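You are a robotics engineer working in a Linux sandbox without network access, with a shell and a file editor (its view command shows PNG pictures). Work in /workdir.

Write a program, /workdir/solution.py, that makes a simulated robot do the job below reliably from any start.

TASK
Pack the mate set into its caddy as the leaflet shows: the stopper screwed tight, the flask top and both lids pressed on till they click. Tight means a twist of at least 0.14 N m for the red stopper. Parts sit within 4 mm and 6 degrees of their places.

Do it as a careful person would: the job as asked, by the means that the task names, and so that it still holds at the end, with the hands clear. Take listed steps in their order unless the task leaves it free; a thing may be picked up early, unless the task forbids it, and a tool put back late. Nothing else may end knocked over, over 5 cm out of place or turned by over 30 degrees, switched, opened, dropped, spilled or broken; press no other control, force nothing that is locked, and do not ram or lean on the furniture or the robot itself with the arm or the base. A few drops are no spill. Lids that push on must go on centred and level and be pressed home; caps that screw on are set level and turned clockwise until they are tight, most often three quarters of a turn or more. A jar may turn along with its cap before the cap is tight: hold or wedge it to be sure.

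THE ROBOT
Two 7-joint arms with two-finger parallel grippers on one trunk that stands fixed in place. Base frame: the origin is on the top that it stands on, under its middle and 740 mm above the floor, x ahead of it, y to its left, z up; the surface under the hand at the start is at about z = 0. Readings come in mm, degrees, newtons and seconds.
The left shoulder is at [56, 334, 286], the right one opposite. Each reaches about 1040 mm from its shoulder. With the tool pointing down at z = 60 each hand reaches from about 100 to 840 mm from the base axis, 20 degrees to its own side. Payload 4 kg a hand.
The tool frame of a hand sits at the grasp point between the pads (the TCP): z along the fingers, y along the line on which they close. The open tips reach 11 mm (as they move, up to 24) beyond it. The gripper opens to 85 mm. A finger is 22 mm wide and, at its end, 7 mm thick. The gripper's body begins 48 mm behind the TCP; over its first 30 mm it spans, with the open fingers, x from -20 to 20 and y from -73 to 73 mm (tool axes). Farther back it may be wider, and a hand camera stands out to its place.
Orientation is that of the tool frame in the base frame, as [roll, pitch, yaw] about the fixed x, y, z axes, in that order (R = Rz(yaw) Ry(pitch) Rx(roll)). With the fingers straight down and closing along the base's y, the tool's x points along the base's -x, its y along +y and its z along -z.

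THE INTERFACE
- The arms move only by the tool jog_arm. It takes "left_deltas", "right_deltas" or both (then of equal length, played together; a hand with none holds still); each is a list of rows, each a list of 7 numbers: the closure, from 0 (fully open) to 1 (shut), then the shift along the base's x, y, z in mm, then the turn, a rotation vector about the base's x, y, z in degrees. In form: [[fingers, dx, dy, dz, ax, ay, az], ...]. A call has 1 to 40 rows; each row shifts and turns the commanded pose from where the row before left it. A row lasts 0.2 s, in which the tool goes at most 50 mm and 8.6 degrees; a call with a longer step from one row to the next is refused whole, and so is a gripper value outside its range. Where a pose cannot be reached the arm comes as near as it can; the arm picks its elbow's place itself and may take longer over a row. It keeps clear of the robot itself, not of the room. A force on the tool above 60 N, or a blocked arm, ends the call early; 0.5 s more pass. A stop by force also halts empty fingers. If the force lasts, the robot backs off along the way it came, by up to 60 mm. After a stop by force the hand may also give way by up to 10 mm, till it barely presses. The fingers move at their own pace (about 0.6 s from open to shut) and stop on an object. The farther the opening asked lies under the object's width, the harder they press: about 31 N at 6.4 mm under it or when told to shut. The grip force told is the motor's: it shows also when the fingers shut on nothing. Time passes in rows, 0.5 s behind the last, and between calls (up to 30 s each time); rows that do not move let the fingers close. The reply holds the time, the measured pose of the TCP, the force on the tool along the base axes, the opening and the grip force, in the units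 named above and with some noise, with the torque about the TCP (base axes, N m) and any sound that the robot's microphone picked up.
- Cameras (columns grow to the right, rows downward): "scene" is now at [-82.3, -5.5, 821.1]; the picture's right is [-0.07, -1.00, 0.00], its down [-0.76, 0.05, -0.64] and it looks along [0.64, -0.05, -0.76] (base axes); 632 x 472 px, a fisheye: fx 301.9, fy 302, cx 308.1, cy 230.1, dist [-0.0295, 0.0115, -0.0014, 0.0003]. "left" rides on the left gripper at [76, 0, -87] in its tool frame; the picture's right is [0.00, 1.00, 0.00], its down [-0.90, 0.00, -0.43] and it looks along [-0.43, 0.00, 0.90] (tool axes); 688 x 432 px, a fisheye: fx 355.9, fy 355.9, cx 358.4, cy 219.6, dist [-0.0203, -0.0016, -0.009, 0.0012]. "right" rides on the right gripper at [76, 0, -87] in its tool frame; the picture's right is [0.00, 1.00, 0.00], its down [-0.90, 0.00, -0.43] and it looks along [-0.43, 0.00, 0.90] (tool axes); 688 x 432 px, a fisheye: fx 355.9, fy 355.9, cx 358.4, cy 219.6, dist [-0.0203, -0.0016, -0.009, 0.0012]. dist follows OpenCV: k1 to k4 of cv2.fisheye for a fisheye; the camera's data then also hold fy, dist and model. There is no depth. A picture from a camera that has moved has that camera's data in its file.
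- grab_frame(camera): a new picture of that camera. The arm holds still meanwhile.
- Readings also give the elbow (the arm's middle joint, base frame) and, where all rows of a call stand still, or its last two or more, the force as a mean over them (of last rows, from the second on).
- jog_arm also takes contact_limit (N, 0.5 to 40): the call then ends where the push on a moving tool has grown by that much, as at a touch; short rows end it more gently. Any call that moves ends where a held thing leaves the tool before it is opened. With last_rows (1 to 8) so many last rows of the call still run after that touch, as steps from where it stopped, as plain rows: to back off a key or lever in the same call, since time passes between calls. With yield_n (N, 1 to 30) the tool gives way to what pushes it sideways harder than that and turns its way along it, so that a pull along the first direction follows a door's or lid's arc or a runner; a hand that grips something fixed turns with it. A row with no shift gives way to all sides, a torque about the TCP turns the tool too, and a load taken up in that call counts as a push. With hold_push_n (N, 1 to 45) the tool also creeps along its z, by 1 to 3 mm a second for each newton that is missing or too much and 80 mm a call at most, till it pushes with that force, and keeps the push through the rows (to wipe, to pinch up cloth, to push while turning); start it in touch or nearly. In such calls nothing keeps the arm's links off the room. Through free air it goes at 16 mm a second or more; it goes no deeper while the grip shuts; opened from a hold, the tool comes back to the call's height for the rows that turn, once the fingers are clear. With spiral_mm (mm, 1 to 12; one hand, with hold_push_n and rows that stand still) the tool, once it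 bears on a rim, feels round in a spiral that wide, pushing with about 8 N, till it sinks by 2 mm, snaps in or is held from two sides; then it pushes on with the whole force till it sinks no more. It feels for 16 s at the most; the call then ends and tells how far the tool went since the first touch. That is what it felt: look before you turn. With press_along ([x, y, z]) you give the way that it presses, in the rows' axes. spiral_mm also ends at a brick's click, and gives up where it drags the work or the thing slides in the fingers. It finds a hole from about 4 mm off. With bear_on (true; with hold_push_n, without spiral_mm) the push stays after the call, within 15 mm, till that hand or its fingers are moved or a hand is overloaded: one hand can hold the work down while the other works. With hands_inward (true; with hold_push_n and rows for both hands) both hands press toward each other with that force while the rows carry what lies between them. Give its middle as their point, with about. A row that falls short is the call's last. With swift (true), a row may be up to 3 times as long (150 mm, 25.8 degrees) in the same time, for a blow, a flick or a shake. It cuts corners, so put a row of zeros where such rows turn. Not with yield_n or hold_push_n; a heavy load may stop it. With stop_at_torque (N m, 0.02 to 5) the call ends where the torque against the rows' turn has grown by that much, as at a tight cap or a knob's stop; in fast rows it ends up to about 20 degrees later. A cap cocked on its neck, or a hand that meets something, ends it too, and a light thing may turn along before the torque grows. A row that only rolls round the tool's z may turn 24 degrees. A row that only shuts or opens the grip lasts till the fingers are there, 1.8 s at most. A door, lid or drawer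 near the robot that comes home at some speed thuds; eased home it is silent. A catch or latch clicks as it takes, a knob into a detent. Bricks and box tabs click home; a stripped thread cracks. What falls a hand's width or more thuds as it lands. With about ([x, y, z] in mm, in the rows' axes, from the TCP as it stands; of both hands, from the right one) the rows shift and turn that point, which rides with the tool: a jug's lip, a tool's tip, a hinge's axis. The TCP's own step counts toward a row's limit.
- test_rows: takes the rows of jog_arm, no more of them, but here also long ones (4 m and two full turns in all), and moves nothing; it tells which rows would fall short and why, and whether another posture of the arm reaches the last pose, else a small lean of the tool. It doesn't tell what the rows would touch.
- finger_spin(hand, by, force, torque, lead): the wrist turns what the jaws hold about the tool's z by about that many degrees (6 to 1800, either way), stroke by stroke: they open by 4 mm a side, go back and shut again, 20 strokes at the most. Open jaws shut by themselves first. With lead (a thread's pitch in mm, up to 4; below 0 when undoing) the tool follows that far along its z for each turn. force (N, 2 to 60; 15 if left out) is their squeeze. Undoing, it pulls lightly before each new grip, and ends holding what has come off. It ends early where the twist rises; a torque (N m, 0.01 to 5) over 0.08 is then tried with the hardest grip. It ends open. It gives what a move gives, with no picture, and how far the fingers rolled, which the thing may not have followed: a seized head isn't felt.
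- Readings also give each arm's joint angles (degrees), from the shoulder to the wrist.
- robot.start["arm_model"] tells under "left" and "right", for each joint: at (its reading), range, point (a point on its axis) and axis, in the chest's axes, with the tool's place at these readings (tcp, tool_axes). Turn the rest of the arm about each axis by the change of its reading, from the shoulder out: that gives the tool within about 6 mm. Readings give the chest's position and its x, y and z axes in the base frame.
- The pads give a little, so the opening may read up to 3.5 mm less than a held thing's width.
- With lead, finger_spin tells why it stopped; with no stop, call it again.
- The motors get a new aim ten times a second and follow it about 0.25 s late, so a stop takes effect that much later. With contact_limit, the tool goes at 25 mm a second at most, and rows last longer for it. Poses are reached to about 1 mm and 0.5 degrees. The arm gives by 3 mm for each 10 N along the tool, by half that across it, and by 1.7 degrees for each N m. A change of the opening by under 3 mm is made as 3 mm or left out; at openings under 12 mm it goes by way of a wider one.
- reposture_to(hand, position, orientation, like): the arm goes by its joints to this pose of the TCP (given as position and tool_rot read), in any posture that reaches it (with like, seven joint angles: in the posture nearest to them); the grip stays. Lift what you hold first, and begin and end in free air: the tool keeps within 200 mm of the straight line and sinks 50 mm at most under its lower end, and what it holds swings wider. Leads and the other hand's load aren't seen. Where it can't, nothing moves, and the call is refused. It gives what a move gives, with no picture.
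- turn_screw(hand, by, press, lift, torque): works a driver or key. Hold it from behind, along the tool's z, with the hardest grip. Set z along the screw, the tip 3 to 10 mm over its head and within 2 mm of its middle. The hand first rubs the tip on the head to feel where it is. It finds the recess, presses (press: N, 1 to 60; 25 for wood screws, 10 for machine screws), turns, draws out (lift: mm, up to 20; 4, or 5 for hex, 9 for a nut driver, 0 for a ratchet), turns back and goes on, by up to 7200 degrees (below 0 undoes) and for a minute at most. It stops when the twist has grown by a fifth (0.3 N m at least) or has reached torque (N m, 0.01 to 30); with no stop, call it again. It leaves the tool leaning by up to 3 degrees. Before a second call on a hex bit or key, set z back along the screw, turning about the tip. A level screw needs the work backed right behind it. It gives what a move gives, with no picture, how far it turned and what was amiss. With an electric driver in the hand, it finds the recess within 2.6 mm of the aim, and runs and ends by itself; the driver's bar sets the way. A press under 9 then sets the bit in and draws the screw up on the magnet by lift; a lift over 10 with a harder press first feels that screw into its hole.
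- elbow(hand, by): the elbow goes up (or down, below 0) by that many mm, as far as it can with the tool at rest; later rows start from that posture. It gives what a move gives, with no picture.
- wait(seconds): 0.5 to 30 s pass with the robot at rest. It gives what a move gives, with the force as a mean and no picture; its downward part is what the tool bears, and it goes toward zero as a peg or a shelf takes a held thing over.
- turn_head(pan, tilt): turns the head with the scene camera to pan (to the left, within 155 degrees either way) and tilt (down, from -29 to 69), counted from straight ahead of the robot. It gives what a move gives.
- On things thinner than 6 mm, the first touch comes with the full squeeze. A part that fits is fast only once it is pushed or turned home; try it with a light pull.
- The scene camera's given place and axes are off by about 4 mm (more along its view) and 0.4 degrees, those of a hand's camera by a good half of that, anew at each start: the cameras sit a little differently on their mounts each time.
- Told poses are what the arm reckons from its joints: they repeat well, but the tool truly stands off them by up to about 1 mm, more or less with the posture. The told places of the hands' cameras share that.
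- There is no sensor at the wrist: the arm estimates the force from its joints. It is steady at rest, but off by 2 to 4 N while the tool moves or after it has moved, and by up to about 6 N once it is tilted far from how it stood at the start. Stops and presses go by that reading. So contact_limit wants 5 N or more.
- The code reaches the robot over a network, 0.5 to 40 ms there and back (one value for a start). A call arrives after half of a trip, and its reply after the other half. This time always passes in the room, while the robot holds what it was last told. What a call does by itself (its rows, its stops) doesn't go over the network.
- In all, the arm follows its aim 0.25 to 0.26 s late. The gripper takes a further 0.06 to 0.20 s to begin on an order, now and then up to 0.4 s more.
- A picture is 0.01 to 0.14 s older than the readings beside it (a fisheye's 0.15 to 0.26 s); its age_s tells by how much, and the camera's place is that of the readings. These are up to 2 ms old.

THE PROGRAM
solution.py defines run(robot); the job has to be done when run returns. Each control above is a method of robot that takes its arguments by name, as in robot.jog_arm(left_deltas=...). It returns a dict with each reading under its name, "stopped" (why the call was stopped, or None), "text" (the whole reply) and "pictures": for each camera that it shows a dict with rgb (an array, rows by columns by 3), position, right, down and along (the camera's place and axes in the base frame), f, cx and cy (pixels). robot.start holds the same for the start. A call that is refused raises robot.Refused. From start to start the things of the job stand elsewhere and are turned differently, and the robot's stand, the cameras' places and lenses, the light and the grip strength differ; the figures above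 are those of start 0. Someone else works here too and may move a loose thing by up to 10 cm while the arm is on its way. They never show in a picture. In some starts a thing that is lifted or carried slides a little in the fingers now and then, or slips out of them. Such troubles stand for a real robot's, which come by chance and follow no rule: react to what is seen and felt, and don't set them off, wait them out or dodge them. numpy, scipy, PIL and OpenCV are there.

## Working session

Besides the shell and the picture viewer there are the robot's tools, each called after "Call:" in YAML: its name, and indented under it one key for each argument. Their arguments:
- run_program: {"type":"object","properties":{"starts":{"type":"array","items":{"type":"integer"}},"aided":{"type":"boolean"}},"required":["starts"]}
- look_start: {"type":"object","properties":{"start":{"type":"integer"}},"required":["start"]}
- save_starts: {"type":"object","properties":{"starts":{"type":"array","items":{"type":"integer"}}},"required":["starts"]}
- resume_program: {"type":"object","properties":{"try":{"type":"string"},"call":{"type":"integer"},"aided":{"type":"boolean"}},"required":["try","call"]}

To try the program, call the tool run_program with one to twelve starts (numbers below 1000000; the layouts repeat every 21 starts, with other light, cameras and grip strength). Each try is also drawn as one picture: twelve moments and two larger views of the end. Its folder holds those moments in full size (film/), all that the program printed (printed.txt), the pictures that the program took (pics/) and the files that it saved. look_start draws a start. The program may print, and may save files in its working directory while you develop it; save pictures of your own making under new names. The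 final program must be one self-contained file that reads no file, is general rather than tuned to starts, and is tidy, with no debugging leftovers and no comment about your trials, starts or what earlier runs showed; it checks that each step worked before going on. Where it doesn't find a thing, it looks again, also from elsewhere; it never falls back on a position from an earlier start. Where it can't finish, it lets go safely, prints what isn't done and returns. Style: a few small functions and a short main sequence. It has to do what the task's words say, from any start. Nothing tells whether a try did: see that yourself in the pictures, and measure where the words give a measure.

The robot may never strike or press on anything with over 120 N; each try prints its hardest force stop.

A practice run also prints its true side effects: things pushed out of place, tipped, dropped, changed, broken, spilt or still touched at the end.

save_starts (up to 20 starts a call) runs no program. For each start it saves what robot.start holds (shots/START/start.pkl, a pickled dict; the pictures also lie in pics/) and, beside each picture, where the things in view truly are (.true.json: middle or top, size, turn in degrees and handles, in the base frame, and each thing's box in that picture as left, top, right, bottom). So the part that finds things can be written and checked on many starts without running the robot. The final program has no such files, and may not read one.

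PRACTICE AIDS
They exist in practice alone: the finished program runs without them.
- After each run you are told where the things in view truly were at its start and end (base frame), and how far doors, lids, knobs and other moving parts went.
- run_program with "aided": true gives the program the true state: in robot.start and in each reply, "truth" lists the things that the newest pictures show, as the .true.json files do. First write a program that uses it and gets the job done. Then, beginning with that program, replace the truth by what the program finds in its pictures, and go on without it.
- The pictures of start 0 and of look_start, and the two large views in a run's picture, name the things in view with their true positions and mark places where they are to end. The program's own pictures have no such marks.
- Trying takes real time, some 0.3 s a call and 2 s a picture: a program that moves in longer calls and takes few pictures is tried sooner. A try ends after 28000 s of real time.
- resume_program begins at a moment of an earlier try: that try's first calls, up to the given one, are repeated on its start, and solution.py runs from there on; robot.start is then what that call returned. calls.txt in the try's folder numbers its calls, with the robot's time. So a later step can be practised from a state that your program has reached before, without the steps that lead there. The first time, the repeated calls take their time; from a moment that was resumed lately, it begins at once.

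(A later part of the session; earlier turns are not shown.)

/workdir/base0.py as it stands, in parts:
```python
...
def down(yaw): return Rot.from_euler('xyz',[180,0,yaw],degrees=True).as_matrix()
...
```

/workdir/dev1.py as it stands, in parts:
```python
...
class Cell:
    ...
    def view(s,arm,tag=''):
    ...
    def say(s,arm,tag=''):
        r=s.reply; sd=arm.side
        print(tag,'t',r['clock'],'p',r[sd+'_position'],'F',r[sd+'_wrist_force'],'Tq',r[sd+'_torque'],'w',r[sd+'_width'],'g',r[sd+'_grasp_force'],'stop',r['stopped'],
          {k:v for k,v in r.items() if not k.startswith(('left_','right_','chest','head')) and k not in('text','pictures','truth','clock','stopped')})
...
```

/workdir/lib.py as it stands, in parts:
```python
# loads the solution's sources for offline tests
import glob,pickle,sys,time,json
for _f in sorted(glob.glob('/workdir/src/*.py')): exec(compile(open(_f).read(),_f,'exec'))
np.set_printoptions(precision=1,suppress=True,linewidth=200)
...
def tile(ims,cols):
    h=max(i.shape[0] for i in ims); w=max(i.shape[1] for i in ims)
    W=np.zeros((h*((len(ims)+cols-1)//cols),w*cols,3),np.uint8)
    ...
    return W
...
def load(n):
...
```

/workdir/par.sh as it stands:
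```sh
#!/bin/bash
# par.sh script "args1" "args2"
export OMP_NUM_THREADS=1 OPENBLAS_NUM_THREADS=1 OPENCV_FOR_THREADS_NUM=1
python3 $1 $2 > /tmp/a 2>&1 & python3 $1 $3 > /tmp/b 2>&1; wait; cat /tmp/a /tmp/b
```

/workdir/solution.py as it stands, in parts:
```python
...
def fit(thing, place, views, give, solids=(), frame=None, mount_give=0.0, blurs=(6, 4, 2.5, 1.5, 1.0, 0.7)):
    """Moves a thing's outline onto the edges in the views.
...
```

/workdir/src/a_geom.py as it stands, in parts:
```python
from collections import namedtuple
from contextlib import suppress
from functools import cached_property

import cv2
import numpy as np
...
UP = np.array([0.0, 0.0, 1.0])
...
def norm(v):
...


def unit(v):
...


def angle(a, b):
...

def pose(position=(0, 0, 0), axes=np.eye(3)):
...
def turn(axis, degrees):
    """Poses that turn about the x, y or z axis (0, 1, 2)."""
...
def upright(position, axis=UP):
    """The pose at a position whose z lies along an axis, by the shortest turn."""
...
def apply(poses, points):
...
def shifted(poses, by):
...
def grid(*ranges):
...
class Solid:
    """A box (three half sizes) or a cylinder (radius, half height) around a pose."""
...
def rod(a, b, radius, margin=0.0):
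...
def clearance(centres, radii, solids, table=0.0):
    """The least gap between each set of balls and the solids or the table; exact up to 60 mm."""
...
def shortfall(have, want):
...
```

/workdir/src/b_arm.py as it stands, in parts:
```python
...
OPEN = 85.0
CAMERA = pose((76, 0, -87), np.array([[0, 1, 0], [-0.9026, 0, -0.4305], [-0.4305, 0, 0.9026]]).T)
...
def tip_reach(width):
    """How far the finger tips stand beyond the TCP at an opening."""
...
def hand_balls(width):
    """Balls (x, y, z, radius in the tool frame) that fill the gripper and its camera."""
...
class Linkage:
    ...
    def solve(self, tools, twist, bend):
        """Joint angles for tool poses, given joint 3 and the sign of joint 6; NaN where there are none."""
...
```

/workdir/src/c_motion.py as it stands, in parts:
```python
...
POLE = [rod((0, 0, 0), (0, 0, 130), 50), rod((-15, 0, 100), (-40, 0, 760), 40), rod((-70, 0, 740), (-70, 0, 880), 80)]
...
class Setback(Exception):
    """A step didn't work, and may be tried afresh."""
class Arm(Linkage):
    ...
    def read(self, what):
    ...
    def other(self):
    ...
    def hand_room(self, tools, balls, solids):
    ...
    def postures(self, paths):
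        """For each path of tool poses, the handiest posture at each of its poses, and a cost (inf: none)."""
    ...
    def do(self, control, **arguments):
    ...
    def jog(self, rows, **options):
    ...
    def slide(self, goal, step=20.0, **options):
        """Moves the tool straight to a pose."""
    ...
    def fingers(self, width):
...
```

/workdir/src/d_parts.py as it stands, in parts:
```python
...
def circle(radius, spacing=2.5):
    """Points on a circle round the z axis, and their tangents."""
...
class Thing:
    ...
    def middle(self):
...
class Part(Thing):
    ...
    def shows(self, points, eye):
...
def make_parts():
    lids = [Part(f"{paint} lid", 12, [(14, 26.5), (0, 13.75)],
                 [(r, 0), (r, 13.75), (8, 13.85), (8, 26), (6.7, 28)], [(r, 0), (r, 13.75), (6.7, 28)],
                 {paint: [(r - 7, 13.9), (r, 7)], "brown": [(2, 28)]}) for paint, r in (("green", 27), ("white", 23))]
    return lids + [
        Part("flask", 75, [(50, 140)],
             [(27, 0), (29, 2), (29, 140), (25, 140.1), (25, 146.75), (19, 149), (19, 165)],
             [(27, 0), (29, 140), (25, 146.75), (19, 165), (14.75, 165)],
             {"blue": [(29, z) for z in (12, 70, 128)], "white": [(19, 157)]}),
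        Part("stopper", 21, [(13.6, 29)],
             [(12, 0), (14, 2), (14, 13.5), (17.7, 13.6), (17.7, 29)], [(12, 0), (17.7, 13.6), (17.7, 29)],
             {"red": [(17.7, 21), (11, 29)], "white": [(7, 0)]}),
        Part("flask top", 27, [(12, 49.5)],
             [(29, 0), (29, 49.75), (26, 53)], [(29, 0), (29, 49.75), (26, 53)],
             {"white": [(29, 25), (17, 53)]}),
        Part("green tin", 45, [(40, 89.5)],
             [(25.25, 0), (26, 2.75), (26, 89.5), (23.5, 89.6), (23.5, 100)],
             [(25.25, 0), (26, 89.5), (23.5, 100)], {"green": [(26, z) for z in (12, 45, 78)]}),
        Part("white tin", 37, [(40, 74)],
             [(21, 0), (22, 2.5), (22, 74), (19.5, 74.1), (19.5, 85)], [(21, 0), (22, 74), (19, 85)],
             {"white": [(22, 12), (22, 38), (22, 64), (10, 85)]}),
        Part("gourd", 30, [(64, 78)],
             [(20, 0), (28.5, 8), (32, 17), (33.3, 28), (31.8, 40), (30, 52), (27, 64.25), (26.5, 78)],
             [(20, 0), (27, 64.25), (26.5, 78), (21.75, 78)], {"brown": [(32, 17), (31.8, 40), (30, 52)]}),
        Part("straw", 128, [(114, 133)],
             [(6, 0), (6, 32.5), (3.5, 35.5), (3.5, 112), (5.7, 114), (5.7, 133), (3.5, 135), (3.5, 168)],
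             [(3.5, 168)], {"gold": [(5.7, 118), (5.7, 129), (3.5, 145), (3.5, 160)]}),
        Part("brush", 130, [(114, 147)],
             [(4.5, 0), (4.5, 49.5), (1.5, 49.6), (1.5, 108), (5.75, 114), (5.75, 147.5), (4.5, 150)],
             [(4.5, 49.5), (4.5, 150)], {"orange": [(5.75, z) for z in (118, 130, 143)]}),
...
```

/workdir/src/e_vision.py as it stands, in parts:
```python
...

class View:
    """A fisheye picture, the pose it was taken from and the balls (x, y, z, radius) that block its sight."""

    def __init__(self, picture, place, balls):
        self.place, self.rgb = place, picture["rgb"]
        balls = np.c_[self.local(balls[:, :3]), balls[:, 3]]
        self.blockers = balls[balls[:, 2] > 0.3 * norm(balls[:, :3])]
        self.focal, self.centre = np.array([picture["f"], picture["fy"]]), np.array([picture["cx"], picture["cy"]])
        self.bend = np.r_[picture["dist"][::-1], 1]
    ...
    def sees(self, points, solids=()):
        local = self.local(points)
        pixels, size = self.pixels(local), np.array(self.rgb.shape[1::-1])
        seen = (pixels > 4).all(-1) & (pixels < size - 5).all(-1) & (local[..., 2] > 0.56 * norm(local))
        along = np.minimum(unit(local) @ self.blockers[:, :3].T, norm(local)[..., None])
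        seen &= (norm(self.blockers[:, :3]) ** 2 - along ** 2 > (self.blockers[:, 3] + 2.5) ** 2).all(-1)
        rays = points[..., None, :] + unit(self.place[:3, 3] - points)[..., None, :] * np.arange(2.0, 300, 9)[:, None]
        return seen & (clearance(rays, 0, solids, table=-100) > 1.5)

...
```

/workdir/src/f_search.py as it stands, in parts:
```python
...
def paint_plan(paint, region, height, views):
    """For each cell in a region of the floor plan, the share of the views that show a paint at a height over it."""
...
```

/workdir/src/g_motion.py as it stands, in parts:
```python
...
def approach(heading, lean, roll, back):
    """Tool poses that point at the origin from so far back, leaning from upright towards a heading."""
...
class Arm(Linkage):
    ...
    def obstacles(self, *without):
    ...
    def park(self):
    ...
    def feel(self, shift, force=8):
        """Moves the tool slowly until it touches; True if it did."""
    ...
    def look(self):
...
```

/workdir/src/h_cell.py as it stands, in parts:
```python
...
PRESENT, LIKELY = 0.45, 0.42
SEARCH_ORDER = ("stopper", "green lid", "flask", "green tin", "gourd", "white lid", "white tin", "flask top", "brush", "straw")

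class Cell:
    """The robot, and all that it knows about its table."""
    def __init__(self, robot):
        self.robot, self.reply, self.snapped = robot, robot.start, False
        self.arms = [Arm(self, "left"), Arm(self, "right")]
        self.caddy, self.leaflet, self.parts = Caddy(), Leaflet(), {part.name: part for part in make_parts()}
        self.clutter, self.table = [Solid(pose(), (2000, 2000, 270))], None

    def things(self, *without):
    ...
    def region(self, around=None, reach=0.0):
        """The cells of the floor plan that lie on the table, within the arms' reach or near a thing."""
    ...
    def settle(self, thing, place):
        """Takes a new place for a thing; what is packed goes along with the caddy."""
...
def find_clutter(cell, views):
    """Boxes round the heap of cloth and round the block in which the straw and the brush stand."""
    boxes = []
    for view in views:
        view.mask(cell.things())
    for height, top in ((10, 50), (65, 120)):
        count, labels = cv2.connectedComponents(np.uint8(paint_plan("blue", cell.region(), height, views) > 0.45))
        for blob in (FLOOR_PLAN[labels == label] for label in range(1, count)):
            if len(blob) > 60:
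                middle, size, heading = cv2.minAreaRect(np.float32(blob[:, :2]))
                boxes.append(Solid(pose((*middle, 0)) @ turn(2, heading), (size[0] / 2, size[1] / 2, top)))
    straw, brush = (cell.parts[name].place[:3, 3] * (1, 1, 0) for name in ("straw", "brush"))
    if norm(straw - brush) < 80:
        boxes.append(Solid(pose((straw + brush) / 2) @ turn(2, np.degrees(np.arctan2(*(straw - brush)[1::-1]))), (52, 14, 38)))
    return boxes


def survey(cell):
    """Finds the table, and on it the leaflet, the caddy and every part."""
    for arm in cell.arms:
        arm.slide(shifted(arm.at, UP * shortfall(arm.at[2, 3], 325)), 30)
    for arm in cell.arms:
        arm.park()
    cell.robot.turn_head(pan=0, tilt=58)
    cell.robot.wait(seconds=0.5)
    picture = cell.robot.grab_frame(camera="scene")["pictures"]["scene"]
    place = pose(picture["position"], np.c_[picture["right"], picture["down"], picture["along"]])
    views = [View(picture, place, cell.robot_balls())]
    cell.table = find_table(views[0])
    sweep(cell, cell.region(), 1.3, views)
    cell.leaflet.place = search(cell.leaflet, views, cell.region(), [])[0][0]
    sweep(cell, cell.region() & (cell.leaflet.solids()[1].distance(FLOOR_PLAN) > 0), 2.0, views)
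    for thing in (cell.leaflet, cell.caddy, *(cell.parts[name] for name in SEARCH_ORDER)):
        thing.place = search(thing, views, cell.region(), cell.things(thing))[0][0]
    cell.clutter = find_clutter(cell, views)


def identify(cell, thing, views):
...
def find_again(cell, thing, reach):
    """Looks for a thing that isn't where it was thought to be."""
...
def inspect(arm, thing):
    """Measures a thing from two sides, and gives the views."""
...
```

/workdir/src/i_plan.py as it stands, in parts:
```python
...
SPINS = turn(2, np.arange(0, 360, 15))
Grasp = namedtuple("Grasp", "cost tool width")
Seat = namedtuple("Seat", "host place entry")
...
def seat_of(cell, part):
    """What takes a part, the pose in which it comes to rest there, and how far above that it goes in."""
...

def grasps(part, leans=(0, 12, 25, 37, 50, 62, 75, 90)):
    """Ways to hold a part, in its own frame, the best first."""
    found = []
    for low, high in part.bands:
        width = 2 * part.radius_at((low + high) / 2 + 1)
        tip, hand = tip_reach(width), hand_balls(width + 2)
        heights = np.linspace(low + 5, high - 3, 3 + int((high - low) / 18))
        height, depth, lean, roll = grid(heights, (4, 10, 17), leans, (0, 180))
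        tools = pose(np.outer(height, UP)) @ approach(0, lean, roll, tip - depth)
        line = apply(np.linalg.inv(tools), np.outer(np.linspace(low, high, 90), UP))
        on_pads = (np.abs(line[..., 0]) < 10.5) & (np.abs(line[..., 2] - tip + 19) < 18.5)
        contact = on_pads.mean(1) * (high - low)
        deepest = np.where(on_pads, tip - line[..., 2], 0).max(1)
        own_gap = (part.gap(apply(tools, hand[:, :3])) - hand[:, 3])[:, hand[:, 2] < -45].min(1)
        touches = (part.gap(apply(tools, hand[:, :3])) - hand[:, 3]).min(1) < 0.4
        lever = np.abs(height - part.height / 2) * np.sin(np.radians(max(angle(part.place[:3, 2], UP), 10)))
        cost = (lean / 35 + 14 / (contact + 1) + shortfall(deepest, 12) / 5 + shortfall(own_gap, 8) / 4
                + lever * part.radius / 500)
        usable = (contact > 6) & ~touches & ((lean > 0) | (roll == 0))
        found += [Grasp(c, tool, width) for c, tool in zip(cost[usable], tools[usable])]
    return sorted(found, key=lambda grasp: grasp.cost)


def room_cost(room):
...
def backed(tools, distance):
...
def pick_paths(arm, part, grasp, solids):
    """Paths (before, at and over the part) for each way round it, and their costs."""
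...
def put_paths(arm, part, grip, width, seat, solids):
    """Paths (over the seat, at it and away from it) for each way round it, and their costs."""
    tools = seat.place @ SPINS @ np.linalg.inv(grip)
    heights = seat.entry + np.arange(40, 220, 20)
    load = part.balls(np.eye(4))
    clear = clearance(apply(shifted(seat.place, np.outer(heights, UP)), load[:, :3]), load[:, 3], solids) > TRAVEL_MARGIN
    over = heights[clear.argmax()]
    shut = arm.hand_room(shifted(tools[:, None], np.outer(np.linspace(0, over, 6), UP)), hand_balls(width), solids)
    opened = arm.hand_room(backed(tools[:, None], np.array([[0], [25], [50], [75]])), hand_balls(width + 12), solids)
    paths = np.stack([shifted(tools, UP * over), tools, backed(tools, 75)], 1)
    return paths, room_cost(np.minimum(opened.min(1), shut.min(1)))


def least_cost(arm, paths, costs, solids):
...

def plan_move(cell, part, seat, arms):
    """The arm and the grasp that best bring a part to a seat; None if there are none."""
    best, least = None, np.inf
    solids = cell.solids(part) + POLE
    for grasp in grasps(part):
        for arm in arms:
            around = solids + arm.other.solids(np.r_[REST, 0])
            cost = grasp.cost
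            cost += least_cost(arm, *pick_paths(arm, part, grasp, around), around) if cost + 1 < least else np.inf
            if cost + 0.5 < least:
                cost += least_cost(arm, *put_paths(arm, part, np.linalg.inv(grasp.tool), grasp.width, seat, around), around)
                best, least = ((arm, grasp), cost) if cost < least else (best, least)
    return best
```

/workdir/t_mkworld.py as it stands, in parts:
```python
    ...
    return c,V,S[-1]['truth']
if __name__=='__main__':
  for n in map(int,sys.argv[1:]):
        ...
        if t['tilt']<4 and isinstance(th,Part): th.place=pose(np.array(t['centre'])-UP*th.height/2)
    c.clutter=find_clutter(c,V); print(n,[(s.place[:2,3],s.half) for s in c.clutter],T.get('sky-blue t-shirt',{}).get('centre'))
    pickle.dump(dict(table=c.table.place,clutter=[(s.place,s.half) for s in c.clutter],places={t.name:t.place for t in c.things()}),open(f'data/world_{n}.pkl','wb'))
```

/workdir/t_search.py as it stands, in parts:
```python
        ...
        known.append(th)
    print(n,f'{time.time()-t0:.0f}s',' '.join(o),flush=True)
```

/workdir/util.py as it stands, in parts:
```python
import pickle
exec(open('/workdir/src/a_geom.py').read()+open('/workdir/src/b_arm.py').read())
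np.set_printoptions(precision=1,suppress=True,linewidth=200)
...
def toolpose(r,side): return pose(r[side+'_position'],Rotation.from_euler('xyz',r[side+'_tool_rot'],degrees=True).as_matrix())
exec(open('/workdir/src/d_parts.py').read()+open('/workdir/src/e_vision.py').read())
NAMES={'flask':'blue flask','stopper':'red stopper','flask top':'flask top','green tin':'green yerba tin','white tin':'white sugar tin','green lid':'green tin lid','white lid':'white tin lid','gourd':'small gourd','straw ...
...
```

```bash
cd /workdir && mkdir -p old && mv src/c_motion.py old/ && rm -f .gitignore && python3 - <<'E'
s=open('src/h_cell.py').read()
s=s.replace('''    for height, top in ((10, 50), (65, 120)):''','''    for height, top, fringe in ((10, 45, 8), (65, 115, 28)):''').replace('(size[0] / 2, size[1] / 2, top)))','(*(np.array(size) / 2 - fringe), top)))')
s=s.replace('if len(blob) > 60:','if len(blob) > 150:')
open('src/h_cell.py','w').write(s)
E
cat > src/j_steps.py <<'E'


# ---------------------------------------------------------------- the steps

TRIES = 6


def measure_grip(arm, view, grasped):
    """Finds the load between the fingers, as it was grasped unless it has clearly slid; gives the share met."""
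    part = arm.load
    starts = [grasped, arm.grip] + [pose(slid * view.tool[2, :3]) @ arm.grip for slid in (-7, -15)]
    starts += [turn(1, tilt) @ arm.grip for tilt in (-8, 8)]
    gives = [(1.5, 0.4, 1, 0.4, 2, 0)] + [(3, 0.5, 5, 0.5, 6, 0)] * (len(starts) - 1)
    fits = [fit(part, view.tool @ start, [view], give, arm.cell.solids(), view.tool) for start, give in zip(starts, gives)]
    best = np.argmax([share + 0.05 * (number == 0) for number, (_, share, _) in enumerate(fits)])
    arm.grip = np.linalg.inv(view.tool) @ fits[best][0]
    return fits[best][1]


def reach_for(arm, part, grasp, views):
    """Brings the open fingers round a part, after a last look at it."""
    cell = arm.cell
    arm.fingers(min(OPEN, grasp.width + 18))
    paths, costs = pick_paths(arm, part, grasp, arm.obstacles(part))
    tool = np.linalg.inv(part.place) @ paths[arm.go(paths, costs), 1]
    place, share, _ = fit(part, part.place, views + [arm.look()], (3, 3, 3, 5, 5, 5), cell.solids(part))
    if share < PRESENT:
        raise Setback(f"the {part.name} was moved")
    cell.settle(part, place)
    arm.slide(backed(place @ tool, 50))
    arm.slide(place @ tool, 8, contact_limit=12)
    if norm((arm.at - place @ tool)[:3, 3]) > 5:
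        raise Setback(f"the hand met something on its way to the {part.name}")
    arm.fingers(0)
    if abs(arm.read("width") - grasp.width) > 4:
        raise Setback(f"the fingers didn't close on the {part.name}")


def pick(arm, part, grasp, views):
    reach_for(arm, part, grasp, views)
    grip = np.linalg.inv(arm.at) @ part.place
    touch = np.linalg.inv(grasp.tool)[:3, 3] @ grip[:3, 2]
    squared = upright(grip[:3, 3] - touch * grip[:3, 2], grip[:3, 2] * (1, 0, 1)) @ pose(UP * touch)
    squared[1, 3] = 0
    arm.load, arm.grip, arm.gripped, part.packed = part, squared, arm.read("width"), False
    arm.slide(shifted(arm.at, UP * 50), 12)
    measure_grip(arm, arm.look(), arm.grip)


def line_up(arm, spin):
    """Brings the load just over its seat, looking at both on the way down."""
    cell, part, views, grasped = arm.cell, arm.load, [], arm.grip
    for gap in (35, 8, 3):
        seat = seat_of(cell, part)
        tools = shifted(seat.place, UP * (seat.entry + gap)) @ turn(2, np.arange(0, 360, 0.5)) @ np.linalg.inv(arm.grip)
        arm.slide(tools[np.argmax((tools[:, :3, :3] * spin[:3, :3]).sum((1, 2)))], 15)
        if gap > 3:
            views.append(arm.look())
            held = measure_grip(arm, views[-1], grasped)
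            give = (3, 3, 1.5, 0.1, 0.1, 1.5) if seat.host is cell.caddy else (1.5, 1.5, 0.7, 0.7, 0.7, 0)
            hiding = cell.solids(seat.host) + part.solids(views[-1].tool @ arm.grip)
            place, share, _ = fit(seat.host, seat.host.place, views, give, hiding)
            if min(held, share) < PRESENT:
                raise Setback(f"the {part.name} or the {seat.host.name} isn't as expected")
            cell.settle(seat.host, place)


def lower(arm, seat):
    """Lets the load down into its seat, feeling round for the way in if it lands on the rim; True if it is in."""
    def short():
        return (arm.at @ arm.grip)[2, 3] - seat.place[2, 3]

    allowed = min(seat.entry - 1, 5 + 5 * (seat.host is arm.cell.caddy))
    arm.feel(-UP * (short() + 8))
    if short() > allowed:
        arm.jog([np.zeros(6)] * 3, hold_push_n=10, spiral_mm=5, press_along=[0, 0, -1])
        arm.feel(-UP * (short() + 4))
    return short() <= allowed


def let_go(arm):
    part, arm.load = arm.load, None
    if part:
        part.place = arm.at @ arm.grip
    arm.fingers(min(OPEN, arm.read("width") + 12))
    arm.slide(backed(arm.at, 75), 15)


def put(arm, grasp):
    cell, part = arm.cell, arm.load
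    seat = seat_of(cell, part)
    paths, costs = put_paths(arm, part, arm.grip, grasp.width, seat, arm.obstacles())
    spin = paths[arm.go(paths, costs), 1]
    for _ in range(3):
        line_up(arm, spin)
        if lower(arm, seat_of(cell, part)):
            let_go(arm)
            return
    raise Setback(f"the {part.name} doesn't go in")


def is_seated(cell, part):
    offset = np.linalg.inv(seat_of(cell, part).place) @ part.place
    sunk = 12 if part.name == "stopper" else 4
    return norm(offset[:2, 3]) < 5 and -sunk < offset[2, 3] < 4 and angle(offset[:3, 2], UP) < 6


def move(cell, part):
    """Brings a part to its seat, and sees that it sits there."""
    choice = plan_move(cell, part, seat_of(cell, part), cell.arms)
    arm = choice[0] if choice else min(cell.arms, key=lambda arm: norm(arm.shoulder - part.middle))
    views = inspect(arm, part)
    if not is_seated(cell, part):
        choice = plan_move(cell, part, seat_of(cell, part), [arm])
        if not choice:
            raise Setback(f"no grasp brings the {part.name} to its place")
        pick(arm, part, choice[1], views)
        put(arm, choice[1])
        part.place, share, _ = fit(part, seat_of(cell, part).place, [arm.look()], (1.5, 1.5, 2, 3, 3, 0), cell.solids(part))
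        if share < PRESENT or not is_seated(cell, part):
            raise Setback(f"the {part.name} doesn't seem to sit right")
    part.packed = True
    return arm


def top_paths(arm, part, width, depth, leans, solids):
    """Paths down on to a part's top, for finger tips that go so deep, and their costs."""
    heading, lean, roll = grid(range(0, 360, 30), leans, range(0, 360, 30))
    wanted = (lean > 0) | (heading == 0)
    tools = pose(apply(part.place, [UP * part.height])[0]) @ approach(heading, lean, roll, tip_reach(width) - depth)[wanted]
    paths = np.stack([shifted(tools, UP * 75), tools], 1)
    return paths, room_cost(arm.hand_room(paths, hand_balls(width), solids).min(1)) + lean[wanted] / 10


def press(arm, part):
    """Presses a cap home with the shut fingers, till it clicks."""
    cell = arm.cell
    paths, costs = top_paths(arm, part, 0, 0, (0, 10, 20), arm.obstacles(part, seat_of(cell, part).host))
    arm.fingers(0)
    arm.slide(shifted(paths[arm.go(paths, costs), 1], UP * 8))
    free = arm.read("wrist_force")[2]
    arm.feel(-UP * 16)
    for _ in range(9):
        push = arm.read("wrist_force")[2] - free
        if cell.snapped or push > 48:
            break
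        arm.jog([(0, 0, -min(4, (53 - push) * 0.3), 0, 0, 0)] + [np.zeros(6)] * 3)
    arm.slide(shifted(arm.at, UP * 75))
    if not cell.snapped:
        raise Setback(f"the {part.name} didn't click")


def plan_screwing(cell):
    """Which arm turns the stopper and by which path, and the grasp by which the other holds the flask."""
    flask, stopper = cell.parts["flask"], cell.parts["stopper"]
    best, least = None, np.inf
    for turner in cell.arms:
        solids = cell.solids(flask, stopper) + POLE
        paths, costs = top_paths(turner, stopper, 44, 13, (0,), solids)
        joints, effort = turner.postures(paths, solids)
        pose_ = np.argmin(costs + effort + np.abs(joints[:, 1, 6]) / 200)
        if not np.isfinite(effort[pose_]):
            continue
        busy = turner.solids(joints[pose_, 1]) + [rod(*apply(paths[pose_, 1], [(0, 0, -45), (0, 0, -180)]), 100)]
        for grasp in grasps(flask, (75, 90, 100)):
            cost = effort[pose_] + least_cost(turner.other, *pick_paths(turner.other, flask, grasp, solids + busy), solids + busy)
            best, least = ((turner, grasp, busy), cost) if cost < least else (best, least)
    return best


def screw(cell):
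    """Holds the flask with one hand and screws the stopper tight with the other."""
    flask, stopper = cell.parts["flask"], cell.parts["stopper"]
    choice = plan_screwing(cell)
    if not choice:
        raise Setback("the flask can't be held while the stopper is turned")
    turner, grasp, busy = choice
    views = inspect(turner.other, flask)
    kept, cell.clutter = cell.clutter, cell.clutter + busy
    try:
        reach_for(turner.other, flask, grasp, views)
    finally:
        cell.clutter = kept
    turner.fingers(60)
    paths, costs = top_paths(turner, stopper, 35, 13, (0,), turner.obstacles(stopper))
    tool = paths[turner.go(paths, costs), 1]
    before = stopper.middle
    stopper.place, share, _ = fit(stopper, stopper.place, [turner.look()], (3, 3, 0.7, 1, 1, 0), cell.solids(stopper))
    if share < PRESENT:
        raise Setback("the stopper isn't on the flask")
    turner.slide(shifted(tool, stopper.middle - before), 10, contact_limit=12)
    turner.fingers(0)
    tight = False
    for _ in range(4):
        reply = turner.do("finger_spin", hand=turner.side, by=1300, force=25, torque=0.3, lead=4)
        if tight := "torque asked" in str(reply["stopped"]):
            break
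    turner.closure = 1 - float(turner.read("width")) / OPEN
    let_go(turner)
    turner.park()
    let_go(turner.other)
    stopper.place = flask.place @ pose(UP * 152)
    if not tight:
        raise Setback("the stopper didn't get tight")


def recover(cell):
    """Frees the hands after a setback, and looks for what is lost."""
    for arm in cell.arms:
        if arm.load:
            arm.feel(-UP * 150)
        if arm.load or arm.closure > 0:
            let_go(arm)
    for thing in (cell.caddy, *cell.parts.values()):
        if thing.lost:
            find_again(cell, thing, 300)


def pack(cell, part):
    cell.snapped = False
    arm = move(cell, part)
    if part.name == "stopper":
        screw(cell)
    elif part.name in FIT_INTO:
        press(arm, part)


def persist(cell, step, *arguments):
    """Does a step, afresh after each setback; False if it never works."""
    for _ in range(TRIES):
        try:
            step(*arguments)
            return True
        except (Setback, cell.robot.Refused) as setback:
            print("Setback:", setback)
            with suppress(Setback, cell.robot.Refused):
                recover(cell)
    return False


def run(robot):
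    cell = Cell(robot)
    order = ["flask", "stopper", "flask top", "green tin", "white tin", "green lid", "white lid", "gourd", "straw", "brush"]
    ready = persist(cell, survey, cell) and all(persist(cell, calibrate, arm) for arm in cell.arms)
    while ready and order and persist(cell, pack, cell, cell.parts[order[0]]):
        order.pop(0)
    for arm in cell.arms:
        with suppress(Setback):
            arm.park()
    print("Not done: " + ", ".join(order) if order else "The mate set is packed.")
E
cat > t_plan.py <<'E'
from lib import *
from fake import Fake
def world(n):
    c=Cell(Fake(n,None)); W=pickle.load(open(f'data/world_{n}.pkl','rb')); c.table=Solid(W['table'],TABLE)
    c.clutter=[Solid(p,h-(0 if h[2]<40 else (8,8,5) if h[2]<60 else (28,28,5))) for p,h in W['clutter']]
    for t in (c.leaflet,c.caddy,*c.parts.values()): t.place=W['places'][t.name]
    for a in c.arms: a.park()
    return c
def desc(part,g):
    t=g.tool; return f"L{angle(t[:3,2],-UP):.0f}{'u' if t[2,0]>=-1e-6 else 'd'}h{t[2,3]:.0f}"
if __name__=='__main__':
  for n in map(int,sys.argv[1:]):
    c=world(n); o=[]; t0=time.time()
    for name in ["flask", "stopper", "flask top", "green tin", "white tin", "green lid", "white lid", "gourd", "straw", "brush"]:
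        p=c.parts[name]; seat=seat_of(c,p); ch=plan_move(c,p,seat,c.arms)
        if not ch: o.append(name+' NONE')
        else:
            arm,g=ch; s=f"{name}:{arm.side[0]} {desc(p,g)}"; n0=c.robot.calls
            try:
                arm.other.park(); c.robot.width(arm.side,g.width+18)
                paths,costs=pick_paths(arm,p,g,arm.obstacles(p)); i=arm.go(paths,costs); s+=f" {costs[i]:.1f}"
                c.robot.jump(arm,paths[i,2]); c.robot.width(arm.side,g.width); arm.load,arm.grip=p,np.linalg.inv(paths[i,1])@p.place
                paths,costs=put_paths(arm,p,arm.grip,g.width,seat,arm.obstacles()); i=arm.go(paths,costs); s+=f" {costs[i]:.1f} n{c.robot.calls-n0}"
                c.robot.jump(arm,paths[i,2])
            except Setback as e: s+=' SETBACK '+str(e)
            arm.load=None; o.append(s)
        p.place=seat.place
        if name=='stopper':
            ch=plan_screwing(c); o.append('screw '+(ch[0].side[0]+' '+desc(p,ch[1]) if ch else 'NONE')); p.place=shifted(p.place,-UP*10)
    print(n,f'{time.time()-t0:.0f}s',' | '.join(o),flush=True)
E
cat > fake.py <<'E'
# kinematic stand-in for the robot: checks planning offline
import pickle, numpy as np
from scipy.spatial.transform import Rotation
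class Refused(Exception): pass
class Fake:
    Refused=Refused
    def __init__(s,n,g):
        s.start=s.r=pickle.load(open(f'/workdir/shots/{n}/start.pkl','rb')); s.g=g; s.calls=0
    def reposture_to(s,hand,position,orientation,like):
        s.calls+=1; s.r[hand+'_position']=position; s.r[hand+'_tool_rot']=orientation; s.r[hand+'_joint angles']=like; return s.r
    def width(s,hand,w): s.r[hand+'_width']=min(85,w)
    def jump(s,arm,tool):
        q=arm.solve(tool,arm.joints[2],np.sign(arm.joints[5])); s.calls-=1
        s.reposture_to(arm.side,tool[:3,3],Rotation.from_matrix(tool[:3,:3]).as_euler('xyz',degrees=True),q)
    def wait(s,**k): return s.r
E
./par.sh t_plan.py "0 1" "2 3"
```

```text
0 33s flask:l L0uh129 0.0 0.0 n7 | stopper:r L37dh38 2.2 0.5 n9 | screw l L75dh94 | flask top:r L12dh47 0.0 0.2 n4 | green tin:l L25uh92 0.0 0.0 n11 | white tin NONE | green lid:l L25uh43 0.0 1.8 n4 | white lid:l L0uh42 0.0 1.4 n6 | gourd:l L0uh83 0.0 0.0 n4 | straw:l L0uh134 0.0 0.0 n8 | brush:l L0uh134 0.0 0.0 n8
1 36s flask:r L50uh89 0.3 0.0 n6 | stopper:r L12dh39 0.0 0.2 n6 | screw l L75dh83 | flask top:r L0uh48 0.0 0.2 n6 | green tin:r L25uh92 0.0 0.0 n6 | white tin:r L0uh72 0.0 0.0 n9 | green lid:l L12uh42 0.0 2.0 n8 | white lid:l L12uh42 0.0 2.0 n8 | gourd:r L0uh83 0.0 0.0 n8 | straw:r L0uh134 0.0 0.0 n6 | brush:r L0uh134 0.0 0.0 n8
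2 47s flask:l L25dh128 0.0 0.0 n6 | stopper:l L0uh38 0.0 0.2 n6 | screw NONE | flask top:l L50dh45 0.0 0.4 n6 | green tin:l L25dh71 0.0 0.0 n9 | white tin:r L50uh74 SETBACK the right arm finds no way | green lid:l L25dh43 0.0 1.8 n8 | white lid:l L12dh42 0.0 2.0 n9 | gourd NONE | straw:l L12dh134 0.0 0.0 n6 | brush:l L12dh134 0.0 0.0 n7
3 31s flask:r L0uh129 0.0 0.0 n5 | stopper:r L0uh38 0.0 0.2 n6 | screw r L90uh90 | flask top:r L12dh47 0.0 0.2 n5 | green tin:r L25dh69 0.0 0.0 n6 | white tin:l L50dh66 0.0 1.3 n11 | green lid:l L25dh43 0.0 2.2 n5 | white lid:r L0uh42 0.0 1.4 n12 | gourd:r L25dh82 0.0 0.0 n3 | straw:r L0uh134 0.0 0.0 n6 | brush:r L0uh134 0.0 0.0 n6
```

```bash
cd /workdir && cat > t_dbg.py <<'E'
from t_plan import *
def seatall(c,upto):
    for name in ["flask", "stopper", "flask top", "green tin", "white tin", "green lid", "white lid", "gourd", "straw", "brush"]:
        if name==upto: break
        p=c.parts[name]; p.place=seat_of(c,p).place
for n,name in((0,'white tin'),(2,'gourd'),(2,'white tin')):
    c=world(n); seatall(c,name); p=c.parts[name]; seat=seat_of(c,p); print(n,name,p.middle,p.place[:3,2]*100,seat.place[:3,3]); seen=set()
    for g in grasps(p):
        d=desc(p,g); k=d.split('h')[0]
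        if k in seen: continue
        seen.add(k); o=[]
        for arm in c.arms:
            S=c.solids(p)+POLE+arm.other.solids(np.r_[REST,0])
            a=pick_paths(arm,p,g,S); b=put_paths(arm,p,np.linalg.inv(g.tool),g.width,seat,S)
            o.append(f"{arm.side} pick {a[1].min():.1f}/{least_cost(arm,*a,S):.1f} put {b[1].min():.1f}/{least_cost(arm,*b,S):.1f}")
        print('  ',d,f'{g.cost:.1f}',*o)
c=world(2); seatall(c,'flask top'); flask,stopper=c.parts['flask'],c.parts['stopper']; print(flask.middle)
for turner in c.arms:
    solids = c.solids(flask, stopper) + POLE
    paths, costs = top_paths(turner, stopper, 44, 13, (0,), solids); joints, effort = turner.postures(paths, solids); print(turner.side,costs,effort)
    i=np.argmin(costs+effort)
    busy = turner.solids(joints[i, 1]) + [rod(*apply(paths[i, 1], [(0, 0, -45), (0, 0, -180)]), 100)]
    seen=set()
    for g in grasps(flask,(50,62,75,90,100)):
        d=desc(flask,g); k=d.split('h')[0]+str(int(g.tool[2,3]//30))
        if k in seen: continue
        seen.add(k); a=pick_paths(turner.other,flask,g,solids+busy); print('  ',d,f"{a[1].min():.1f}/{least_cost(turner.other,*a,solids+busy):.1f}",end='')
    print()
E
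python3 t_dbg.py
```

```text
0 white tin [821.3 483.6  26.3] [74.4 66.8  1.2] [560.2  41.7  12. ]
   L0uh63 0.5 left pick inf/inf put 1.8/2.5 right pick inf/inf put 1.8/2.7
   L12uh57 0.9 left pick inf/inf put inf/inf right pick inf/inf put inf/inf
   L12dh57 0.9 left pick inf/inf put inf/inf right pick inf/inf put inf/inf
   L25uh56 1.3 left pick inf/inf put inf/inf right pick inf/inf put inf/inf
   L25dh56 1.3 left pick 1.9/inf put inf/inf right pick 1.9/inf put inf/inf
   L37uh55 1.8 left pick 2.0/inf put inf/inf right pick 2.0/inf put inf/inf
   L37dh55 1.8 left pick 2.0/inf put inf/inf right pick 2.0/inf put inf/inf
   L50uh57 2.3 left pick 0.4/inf put inf/inf right pick 0.4/inf put inf/inf
   L50dh57 2.3 left pick 0.4/inf put inf/inf right pick 0.4/inf put inf/inf
   L62uh51 2.7 left pick 1.7/inf put inf/inf right pick 1.7/inf put inf/inf
   L62dh51 2.7 left pick 1.7/inf put inf/inf right pick 1.7/inf put inf/inf
   L75uh48 3.1 left pick 1.4/inf put inf/inf right pick 1.4/inf put inf/inf
   L75dh48 3.1 left pick 1.4/inf put inf/inf right pick 1.4/inf put inf/inf
   L90uh45 3.5 left pick 3.1/inf put inf/inf right pick 3.1/inf put inf/inf
   L90dh45 3.5 left pick 3.1/inf put inf/inf right pick 3.1/inf put inf/inf
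2 gourd [654.2  72.2  32.7] [-98.6   2.5 -16.6] [604.  176.4  12. ]
   L0uh86 3.0 left pick inf/inf put 0.0/0.6 right pick inf/inf put 0.0/inf
   L12uh85 3.4 left pick inf/inf put 0.0/0.8 right pick inf/inf put 0.0/1.6
   L12dh85 3.4 left pick inf/inf put 0.0/0.6 right pick inf/inf put 0.0/1.7
   L25uh84 3.7 left pick inf/inf put 0.0/0.9 right pick inf/inf put 0.0/1.1
   L25dh84 3.7 left pick inf/inf put 0.0/0.8 right pick inf/inf put 0.0/1.6
   L37uh82 4.2 left pick inf/inf put 0.0/0.9 right pick inf/inf put 0.0/1.1
   L37dh82 4.2 left pick inf/inf put 0.0/1.4 right pick inf/inf put 0.0/1.6
   L50uh82 4.7 left pick inf/inf put 0.0/2.1 right pick inf/inf put 0.0/1.1
   L50dh82 4.7 left pick inf/inf put 0.0/2.6 right pick inf/inf put 0.0/1.6
   L62uh77 5.1 left pick inf/inf put 0.0/inf right pick inf/inf put 0.0/inf
   L62dh77 5.1 left pick inf/inf put 0.0/inf right pick inf/inf put 0.0/inf
   L75uh73 5.2 left pick inf/inf put 0.0/inf right pick inf/inf put 0.0/inf
   L75dh73 5.2 left pick inf/inf put 0.0/inf right pick inf/inf put 0.0/inf
   L90uh72 5.7 left pick inf/inf put 0.0/inf right pick inf/inf put 0.0/inf
   L90dh72 5.7 left pick inf/inf put inf/inf right pick inf/inf put inf/inf
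2 white tin [ 77.5 186.9  23.5] [-99.5   8.6  -5.9] [555.5 230.6  12. ]
   L0uh63 0.5 left pick inf/inf put 1.8/2.4 right pick inf/inf put 1.8/inf
   L12uh57 0.9 left pick inf/inf put inf/inf right pick inf/inf put inf/inf
   L12dh57 0.9 left pick inf/inf put inf/inf right pick inf/inf put inf/inf
   L25uh56 1.3 left pick inf/inf put inf/inf right pick inf/inf put inf/inf
   L25dh56 1.3 left pick 1.9/inf put inf/inf right pick 1.9/inf put inf/inf
   L37uh55 1.8 left pick inf/inf put inf/inf right pick inf/inf put inf/inf
   L37dh55 1.8 left pick 1.3/6.5 put inf/inf right pick 1.3/4.8 put inf/inf
   L50uh57 2.3 left pick 0.0/4.5 put inf/inf right pick 0.0/2.1 put inf/inf
   L50dh57 2.3 left pick 0.0/4.0 put inf/inf right pick 0.0/2.6 put inf/inf
   L62uh51 2.7 left pick 1.9/inf put inf/inf right pick 1.9/4.5 put inf/inf
   L62dh51 2.7 left pick 1.9/inf put inf/inf right pick 1.9/5.0 put inf/inf
   L75uh48 3.1 left pick 2.1/inf put inf/inf right pick 2.1/6.1 put inf/inf
   L75dh48 3.1 left pick 2.1/inf put inf/inf right pick 2.1/6.6 put inf/inf
   L90uh45 3.5 left pick 3.3/inf put inf/inf right pick 3.3/inf put inf/inf
   L90dh45 3.5 left pick 3.3/inf put inf/inf right pick 3.3/inf put inf/inf
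[445.2 313.9  94.5]
left [0. 0. 0. 0. 0. 0. 0. 0. 0. 0. 0. 0.] [2.1 0.5 0.4 0.5 0.6 0.7 0.8 0.8 0.9 1.  1.1 1.2]
   L50uh108 inf/inf   L50dh108 inf/inf   L50uh85 inf/inf   L50dh85 inf/inf   L50uh132 inf/inf   L50dh132 inf/inf   L62uh83 inf/inf   L62dh83 2.0/3.8   L62uh95 inf/inf   L62dh95 inf/inf   L62uh130 inf/inf   L62dh130 inf/inf   L75uh81 inf/inf   L75dh81 0.0/inf   L62uh60 inf/inf   L62dh60 1.6/3.3   L75uh93 inf/inf   L75dh93 0.0/inf   L75uh128 inf/inf   L75dh128 inf/inf   L75uh58 1.3/inf   L75dh58 inf/inf   L90uh78 0.0/inf   L90dh78 inf/inf   L90uh90 1.8/inf   L90dh90 inf/inf   L100uh78 inf/inf   L100dh78 inf/inf   L90uh125 inf/inf   L90dh125 inf/inf   L90uh55 inf/inf   L90dh55 inf/inf   L100uh101 0.0/inf   L100dh101 inf/inf   L50dh57 3.2/inf   L100uh125 inf/inf   L100dh125 inf/inf   L100uh55 inf/inf   L100dh55 inf/inf   L50uh57 inf/inf
right [0. 0. 0. 0. 0. 0. 0. 0. 0. 0. 0. 0.] [inf inf inf inf inf inf inf inf inf inf inf inf]
   L50uh108 inf/inf   L50dh108 inf/inf   L50uh85 inf/inf   L50dh85 inf/inf   L50uh132 inf/inf   L50dh132 inf/inf   L62uh83 inf/inf   L62dh83 2.0/3.4   L62uh95 inf/inf   L62dh95 inf/inf   L62uh130 inf/inf   L62dh130 inf/inf   L75uh81 inf/inf   L75dh81 0.0/0.9   L62uh60 inf/inf   L62dh60 1.6/2.6   L75uh93 inf/inf   L75dh93 0.0/0.9   L75uh128 inf/inf   L75dh128 inf/inf   L75uh58 1.3/2.9   L75dh58 inf/inf   L90uh78 0.0/2.1   L90dh78 inf/inf   L90uh90 1.8/3.5   L90dh90 inf/inf   L100uh78 inf/inf   L100dh78 inf/inf   L90uh125 inf/inf   L90dh125 0.3/1.4   L90uh55 inf/inf   L90dh55 inf/inf   L100uh101 0.0/inf   L100dh101 inf/inf   L50dh57 3.2/inf   L100uh125 inf/inf   L100dh125 inf/inf   L100uh55 inf/inf   L100dh55 inf/inf   L50uh57 inf/inf
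```

```bash
cd /workdir && python3 - <<'E'
s=open('src/e_vision.py').read()
s=s.replace('''class View:''','''def unblocked(local, balls):
    """Whether the sight from a camera to points passes some balls; all in the camera's frame."""
    balls = balls[balls[:, 2] > 0.3 * norm(balls[:, :3])]
    along = np.minimum(unit(local) @ balls[:, :3].T, norm(local)[..., None])
    return (norm(balls[:, :3]) ** 2 - along ** 2 > (balls[:, 3] + 2.5) ** 2).all(-1)


class View:''')
s=s.replace('''        along = np.minimum(unit(local) @ self.blockers[:, :3].T, norm(local)[..., None])
        seen &= (norm(self.blockers[:, :3]) ** 2 - along ** 2 > (self.blockers[:, 3] + 2.5) ** 2).all(-1)
''','')
s=s.replace("return seen & (clearance(rays","return seen & unblocked(local, self.blockers) & (clearance(rays")
open('src/e_vision.py','w').write(s)

s=open('src/d_parts.py').read()
s=s.replace('"gourd", 30, [(64, 78)]','"gourd", 30, [(64, 78), (21, 35)]').replace('[(50, 140)]','[(40, 140)]').replace('[(40, 74)]','[(25, 74)]').replace('[(40, 89.5)]','[(30, 89.5)]')
open('src/d_parts.py','w').write(s)

s=open('src/h_cell.py').read()
s=s.replace('''        self.clutter, self.table = [Solid(pose(), (2000, 2000, 270))], None
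''','''        self.clutter, self.table, self.bare, self.tried = [Solid(pose(), (2000, 2000, 270))], None, None, Counter()
''')
s=s.replace('''    cell.clutter = find_clutter(cell, views)
''','''    cell.clutter = find_clutter(cell, views)
    cell.bare = cv2.distanceTransform(np.uint8(paint_plan("table", cell.region(), 0, views) > 0.4), cv2.DIST_L2, 3) * PITCH
''')
open('src/h_cell.py','w').write(s)
s=open('src/a_geom.py').read()
s=s.replace('import namedtuple','import Counter, namedtuple')
open('src/a_geom.py','w').write(s)

s=open('src/i_plan.py').read()
s=s.replace('"cost tool width"','"cost tool width kind"')
s=s.replace('''def grasps(''','''def spare_seats(cell, part):
    """Places on the bare table, near the caddy, in which a part may be set down: standing, or else lying."""
    spots = FLOOR_PLAN[cell.bare > 25 + part.height / 3]
    spots = spots[clearance(spots[:, None] + UP * 30, 0, cell.solids(part) + POLE, -100) > 55]
    ease = np.minimum(*(np.abs(norm(spots - arm.shoulder) - 580) for arm in cell.arms)) + norm(spots - cell.caddy.middle) / 2
    standing, lying = [], []
    while len(standing) < 4 and np.isfinite(ease).any():
        spot = spots[ease.argmin()]
        ease[norm(spots - spot) < 130] = np.inf
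        standing.append(pose(spot))
        for arm in cell.arms:
            place = upright(spot + UP * part.radius, (arm.shoulder - spot) * (1, 1, 0))
            lying.append(place @ pose(-UP * part.height / 2))
    return [Seat(None, place, 0) for place in standing[:4 * (not part.thin)]], [Seat(None, place, 0) for place in lying]


def foot_in_sight(part, tool, width):
    """The share of a held part's foot ring that the hand's camera sees."""
    camera, hand, ring = tool @ CAMERA, hand_balls(width), circle(part.profile[0, 0], 5)[0]
    local = apply(np.linalg.inv(camera), ring)
    seen = part.shows(ring, camera[:3, 3]) & (np.abs(local[:, 1]) < 0.62 * local[:, 2])
    return np.mean(seen & unblocked(local, np.c_[apply(np.linalg.inv(CAMERA), hand[:, :3]), hand[:, 3]]))


def grasps(''')
s=s.replace('''        own_gap = (part.gap(apply(tools, hand[:, :3])) - hand[:, 3])[:, hand[:, 2] < -45].min(1)
        touches = (part.gap(apply(tools, hand[:, :3])) - hand[:, 3]).min(1) < 0.4
''','''        gaps = part.gap(apply(tools, hand[:, :3])) - hand[:, 3]
''').replace('shortfall(own_gap, 8) / 4','shortfall(gaps[:, hand[:, 2] < -45].min(1), 8) / 4').replace('& ~touches &','& (gaps.min(1) > 0.4) &')
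s=s.replace('''        found += [Grasp(c, tool, width) for c, tool in zip(cost[usable], tools[usable])]
''','''        found += [Grasp(cost[k] + 4 * shortfall(foot_in_sight(part, tools[k], width), 0.3), tools[k], width,
                        (part.name, lean[k], roll[k])) for k in np.flatnonzero(usable)]
''')
a=s.index('def plan_move')
s=s[:a]+'''def best_move(cell, part, seats, arms, least):
    """The arm, grasp and seat by which a part is moved most easily, and the cost; None unless it is under least."""
    best, solids = None, cell.solids(part) + POLE
    for grasp, arm in product(grasps(part), arms):
        around = solids + arm.other.solids(np.r_[REST, 0])
        cost = grasp.cost + 1.5 * cell.tried[arm, grasp.kind]
        cost += least_cost(arm, *pick_paths(arm, part, grasp, around), around) if cost + 1.2 < least else np.inf
        for seat in seats if cost + 0.6 < least else ():
            paths, costs = put_paths(arm, part, np.linalg.inv(grasp.tool), grasp.width, seat, around)
            total = cost + least_cost(arm, paths, costs, around)
            best, least = ((arm, grasp, seat), total) if total < least else (best, least)
    return best, least


def plan_move(cell, part, arms):
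    """The best move to a part's seat or, where that is awkward, to a spare place from which it will be easier."""
    best, least = best_move(cell, part, [seat_of(cell, part)], arms, 20)
    for seats, detour in zip(spare_seats(cell, part), (3.5, 5)) if least > 7.5 else ():
        other, cost = best_move(cell, part, seats, arms, least - detour)
        best, least = (other, cost + detour) if other else (best, least)
    return best
'''
s=s.replace('''    tools = seat.place @ SPINS @ np.linalg.inv(grip)
''','''    tools = seat.place @ SPINS @ np.linalg.inv(grip)
''')
open('src/i_plan.py','w').write(s)
s=open('src/a_geom.py').read()
s=s.replace('cached_property\n','cached_property\nfrom itertools import product\n',1)
open('src/a_geom.py','w').write(s)
s=open('src/j_steps.py').read()
s=s.replace('grasps(flask, (75, 90, 100))','grasps(flask, (55, 65, 75, 90))').replace('"green tin", "white tin", "green lid"','"white tin", "green tin", "green lid"')
open('src/j_steps.py','w').write(s)
s=open('t_mkworld.py').read()
s=s.replace("    pickle.dump(dict(","    bare=cv2.distanceTransform(np.uint8(paint_plan('table', c.region(), 0, V) > 0.4), cv2.DIST_L2, 3) * PITCH\n    pickle.dump(dict(bare=bare,").replace("; print(n,[(s.place[:2,3],s.half) for s in c.clutter],T.get('sky-blue t-shirt',{}).get('centre'))","")
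open('t_mkworld.py','w').write(s)
E
cat > t_plan.py <<'E'
from lib import *
from fake import Fake
ORDER=["flask", "stopper", "flask top", "white tin", "green tin", "green lid", "white lid", "gourd", "straw", "brush"]
def world(n):
    c=Cell(Fake(n,None)); W=pickle.load(open(f'data/world_{n}.pkl','rb')); c.table=Solid(W['table'],TABLE); c.bare=W['bare']
    c.clutter=[Solid(p,h) for p,h in W['clutter']]
    for t in (c.leaflet,c.caddy,*c.parts.values()): t.place=W['places'][t.name]
    for a in c.arms: a.park()
    return c
def desc(part,g):
    t=g.tool; return f"L{angle(t[:3,2],-UP):.0f}{'u' if g.kind[2]==0 else 'd'}h{t[2,3]:.0f}"
if __name__=='__main__':
  for n in map(int,sys.argv[1:]):
    c=world(n); o=[]; t0=time.time()
    for name in ORDER:
      p=c.parts[name]
      for attempt in range(4):
        ch=plan_move(c,p,c.arms)
        if not ch: o.append(name+' NONE'); break
        arm,g,seat=ch; s=f"{name}:{arm.side[0]} {desc(p,g)}"; n0=c.robot.calls; c.tried[arm,g.kind]+=1; done=False
        try:
            arm.other.park(); c.robot.width(arm.side,g.width+18)
            paths,costs=pick_paths(arm,p,g,arm.obstacles(p)); i=arm.go(paths,costs); s+=f" {costs[i]:.1f}"
            c.robot.jump(arm,paths[i,2]); c.robot.width(arm.side,g.width); arm.load,arm.grip=p,np.linalg.inv(paths[i,1])@p.place
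            paths,costs=put_paths(arm,p,arm.grip,g.width,seat,arm.obstacles()); i=arm.go(paths,costs); s+=f" {costs[i]:.1f} n{c.robot.calls-n0}"
            c.robot.jump(arm,paths[i,2]); p.place=seat.place; done=seat.host is not None
            if not done: s+=f' SPARE {p.middle[:2]} T{angle(p.place[:3,2],UP):.0f}'
        except Setback as e: s+=' SETBACK '+str(e)
        arm.load=None
        if 'L0u' not in s or 'S' in s: o.append(s)
        if done: break
      p.place=seat_of(c,p).place
      if name=='stopper':
            ch=plan_screwing(c); o.append('screw '+(ch[0].side[0]+' '+desc(p,ch[1]) if ch else 'NONE')); p.place=shifted(p.place,-UP*10)
    print(n,f'{time.time()-t0:.0f}s',' | '.join(o),flush=True)
E
./par.sh t_mkworld.py "0 1 2 3 4 5 6 7" "8 9 10 11 12 13 14 15" && ./par.sh t_plan.py "0 1 2" "3 5 9"
```

```text
4 straw off
15 brush off
15 straw off
0 60s stopper:r L37dh38 2.2 0.5 n9 | screw l L65dh78 | flask top:r L12dh47 0.0 0.2 n4 | white tin:l L90uh40 1.7 0.1 n12 SPARE [432.  16.] T90 | white tin:l L75uh66 1.4 0.0 n4 | green tin:l L25dh80 0.0 0.0 n7 | green lid:l L25dh43 0.0 1.8 n4
1 24s flask:r L50dh95 0.3 0.0 n8 | stopper:r L37dh37 0.0 0.9 n4 | screw l L65dh78 | green tin:r L25dh70 0.0 0.0 n8 | green lid:l L12uh42 0.0 2.0 n8 | white lid:l L12uh42 0.0 2.0 n8
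2 73s flask:l L50dh81 0.0 0.0 n5 | screw l L55dh73 | flask top:l L50dh45 0.0 0.4 n6 | white tin:r L50dh73 SETBACK the right arm finds no way | white tin:r L50uh73 SETBACK the right arm finds no way | white tin:l L50dh73 1.5 0.0 n14 | green tin:l L25dh80 0.0 0.0 n7 | green lid:l L37dh40 0.0 2.2 n8 | white lid:l L12dh42 0.0 2.0 n9 | gourd:l L50dh31 0.2 0.0 n10 SPARE [672. 262.] T0 | brush:l L12dh134 0.0 0.0 n5
3 32s screw r L65dh78 | flask top:r L12dh47 0.0 0.2 n5 | white tin:l L37dh75 0.2 0.0 n11 | green tin:r L25dh70 0.0 0.0 n11 | green lid:l L0uh40 0.0 0.0 n10 SPARE [504. -92.] T0 | gourd:r L12uh83 0.0 0.0 n6
5 245s flask:r L12dh133 0.0 0.0 n5 | screw r L75dh89 | flask top:r L12dh47 0.0 0.2 n5 | white tin:r L62dh69 SETBACK the right arm finds no way | white tin:r L62uh69 SETBACK the right arm finds no way | white tin:r L62dh69 SETBACK the right arm finds no way | white tin:r L75uh66 0.6 SETBACK the right arm finds no way | green tin:l L25dh70 0.0 0.0 n6 | gourd:r L0uh83 SETBACK the right arm finds no way | gourd:r L12dh83 SETBACK the right arm finds no way | gourd:r L12uh83 SETBACK the right arm finds no way | gourd:r L25dh82 SETBACK the right arm finds no way | straw:r L0uh134 SETBACK the right arm finds no way | straw:r L12dh134 SETBACK the right arm finds no way | straw:l L12dh137 0.0 0.0 n7 | brush:r L0uh134 SETBACK the right arm finds no way | brush:r L12dh134 SETBACK the right arm finds no way | brush:r L12uh134 SETBACK the right arm finds no way | brush:l L25dh135 0.0 0.0 n6
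9 27s flask:l L62dh89 0.0 0.0 n7 | stopper:l L37dh37 0.0 0.9 n6 | screw l L65dh78 | flask top:l L25dh41 0.0 0.6 n5 | white tin:r L12dh73 0.0 0.0 n10 | green tin:r L25dh70 0.0 0.0 n4 | green lid:r L25dh43 0.2 1.8 n9 | gourd:l L12uh83 0.0 0.0 n12
```

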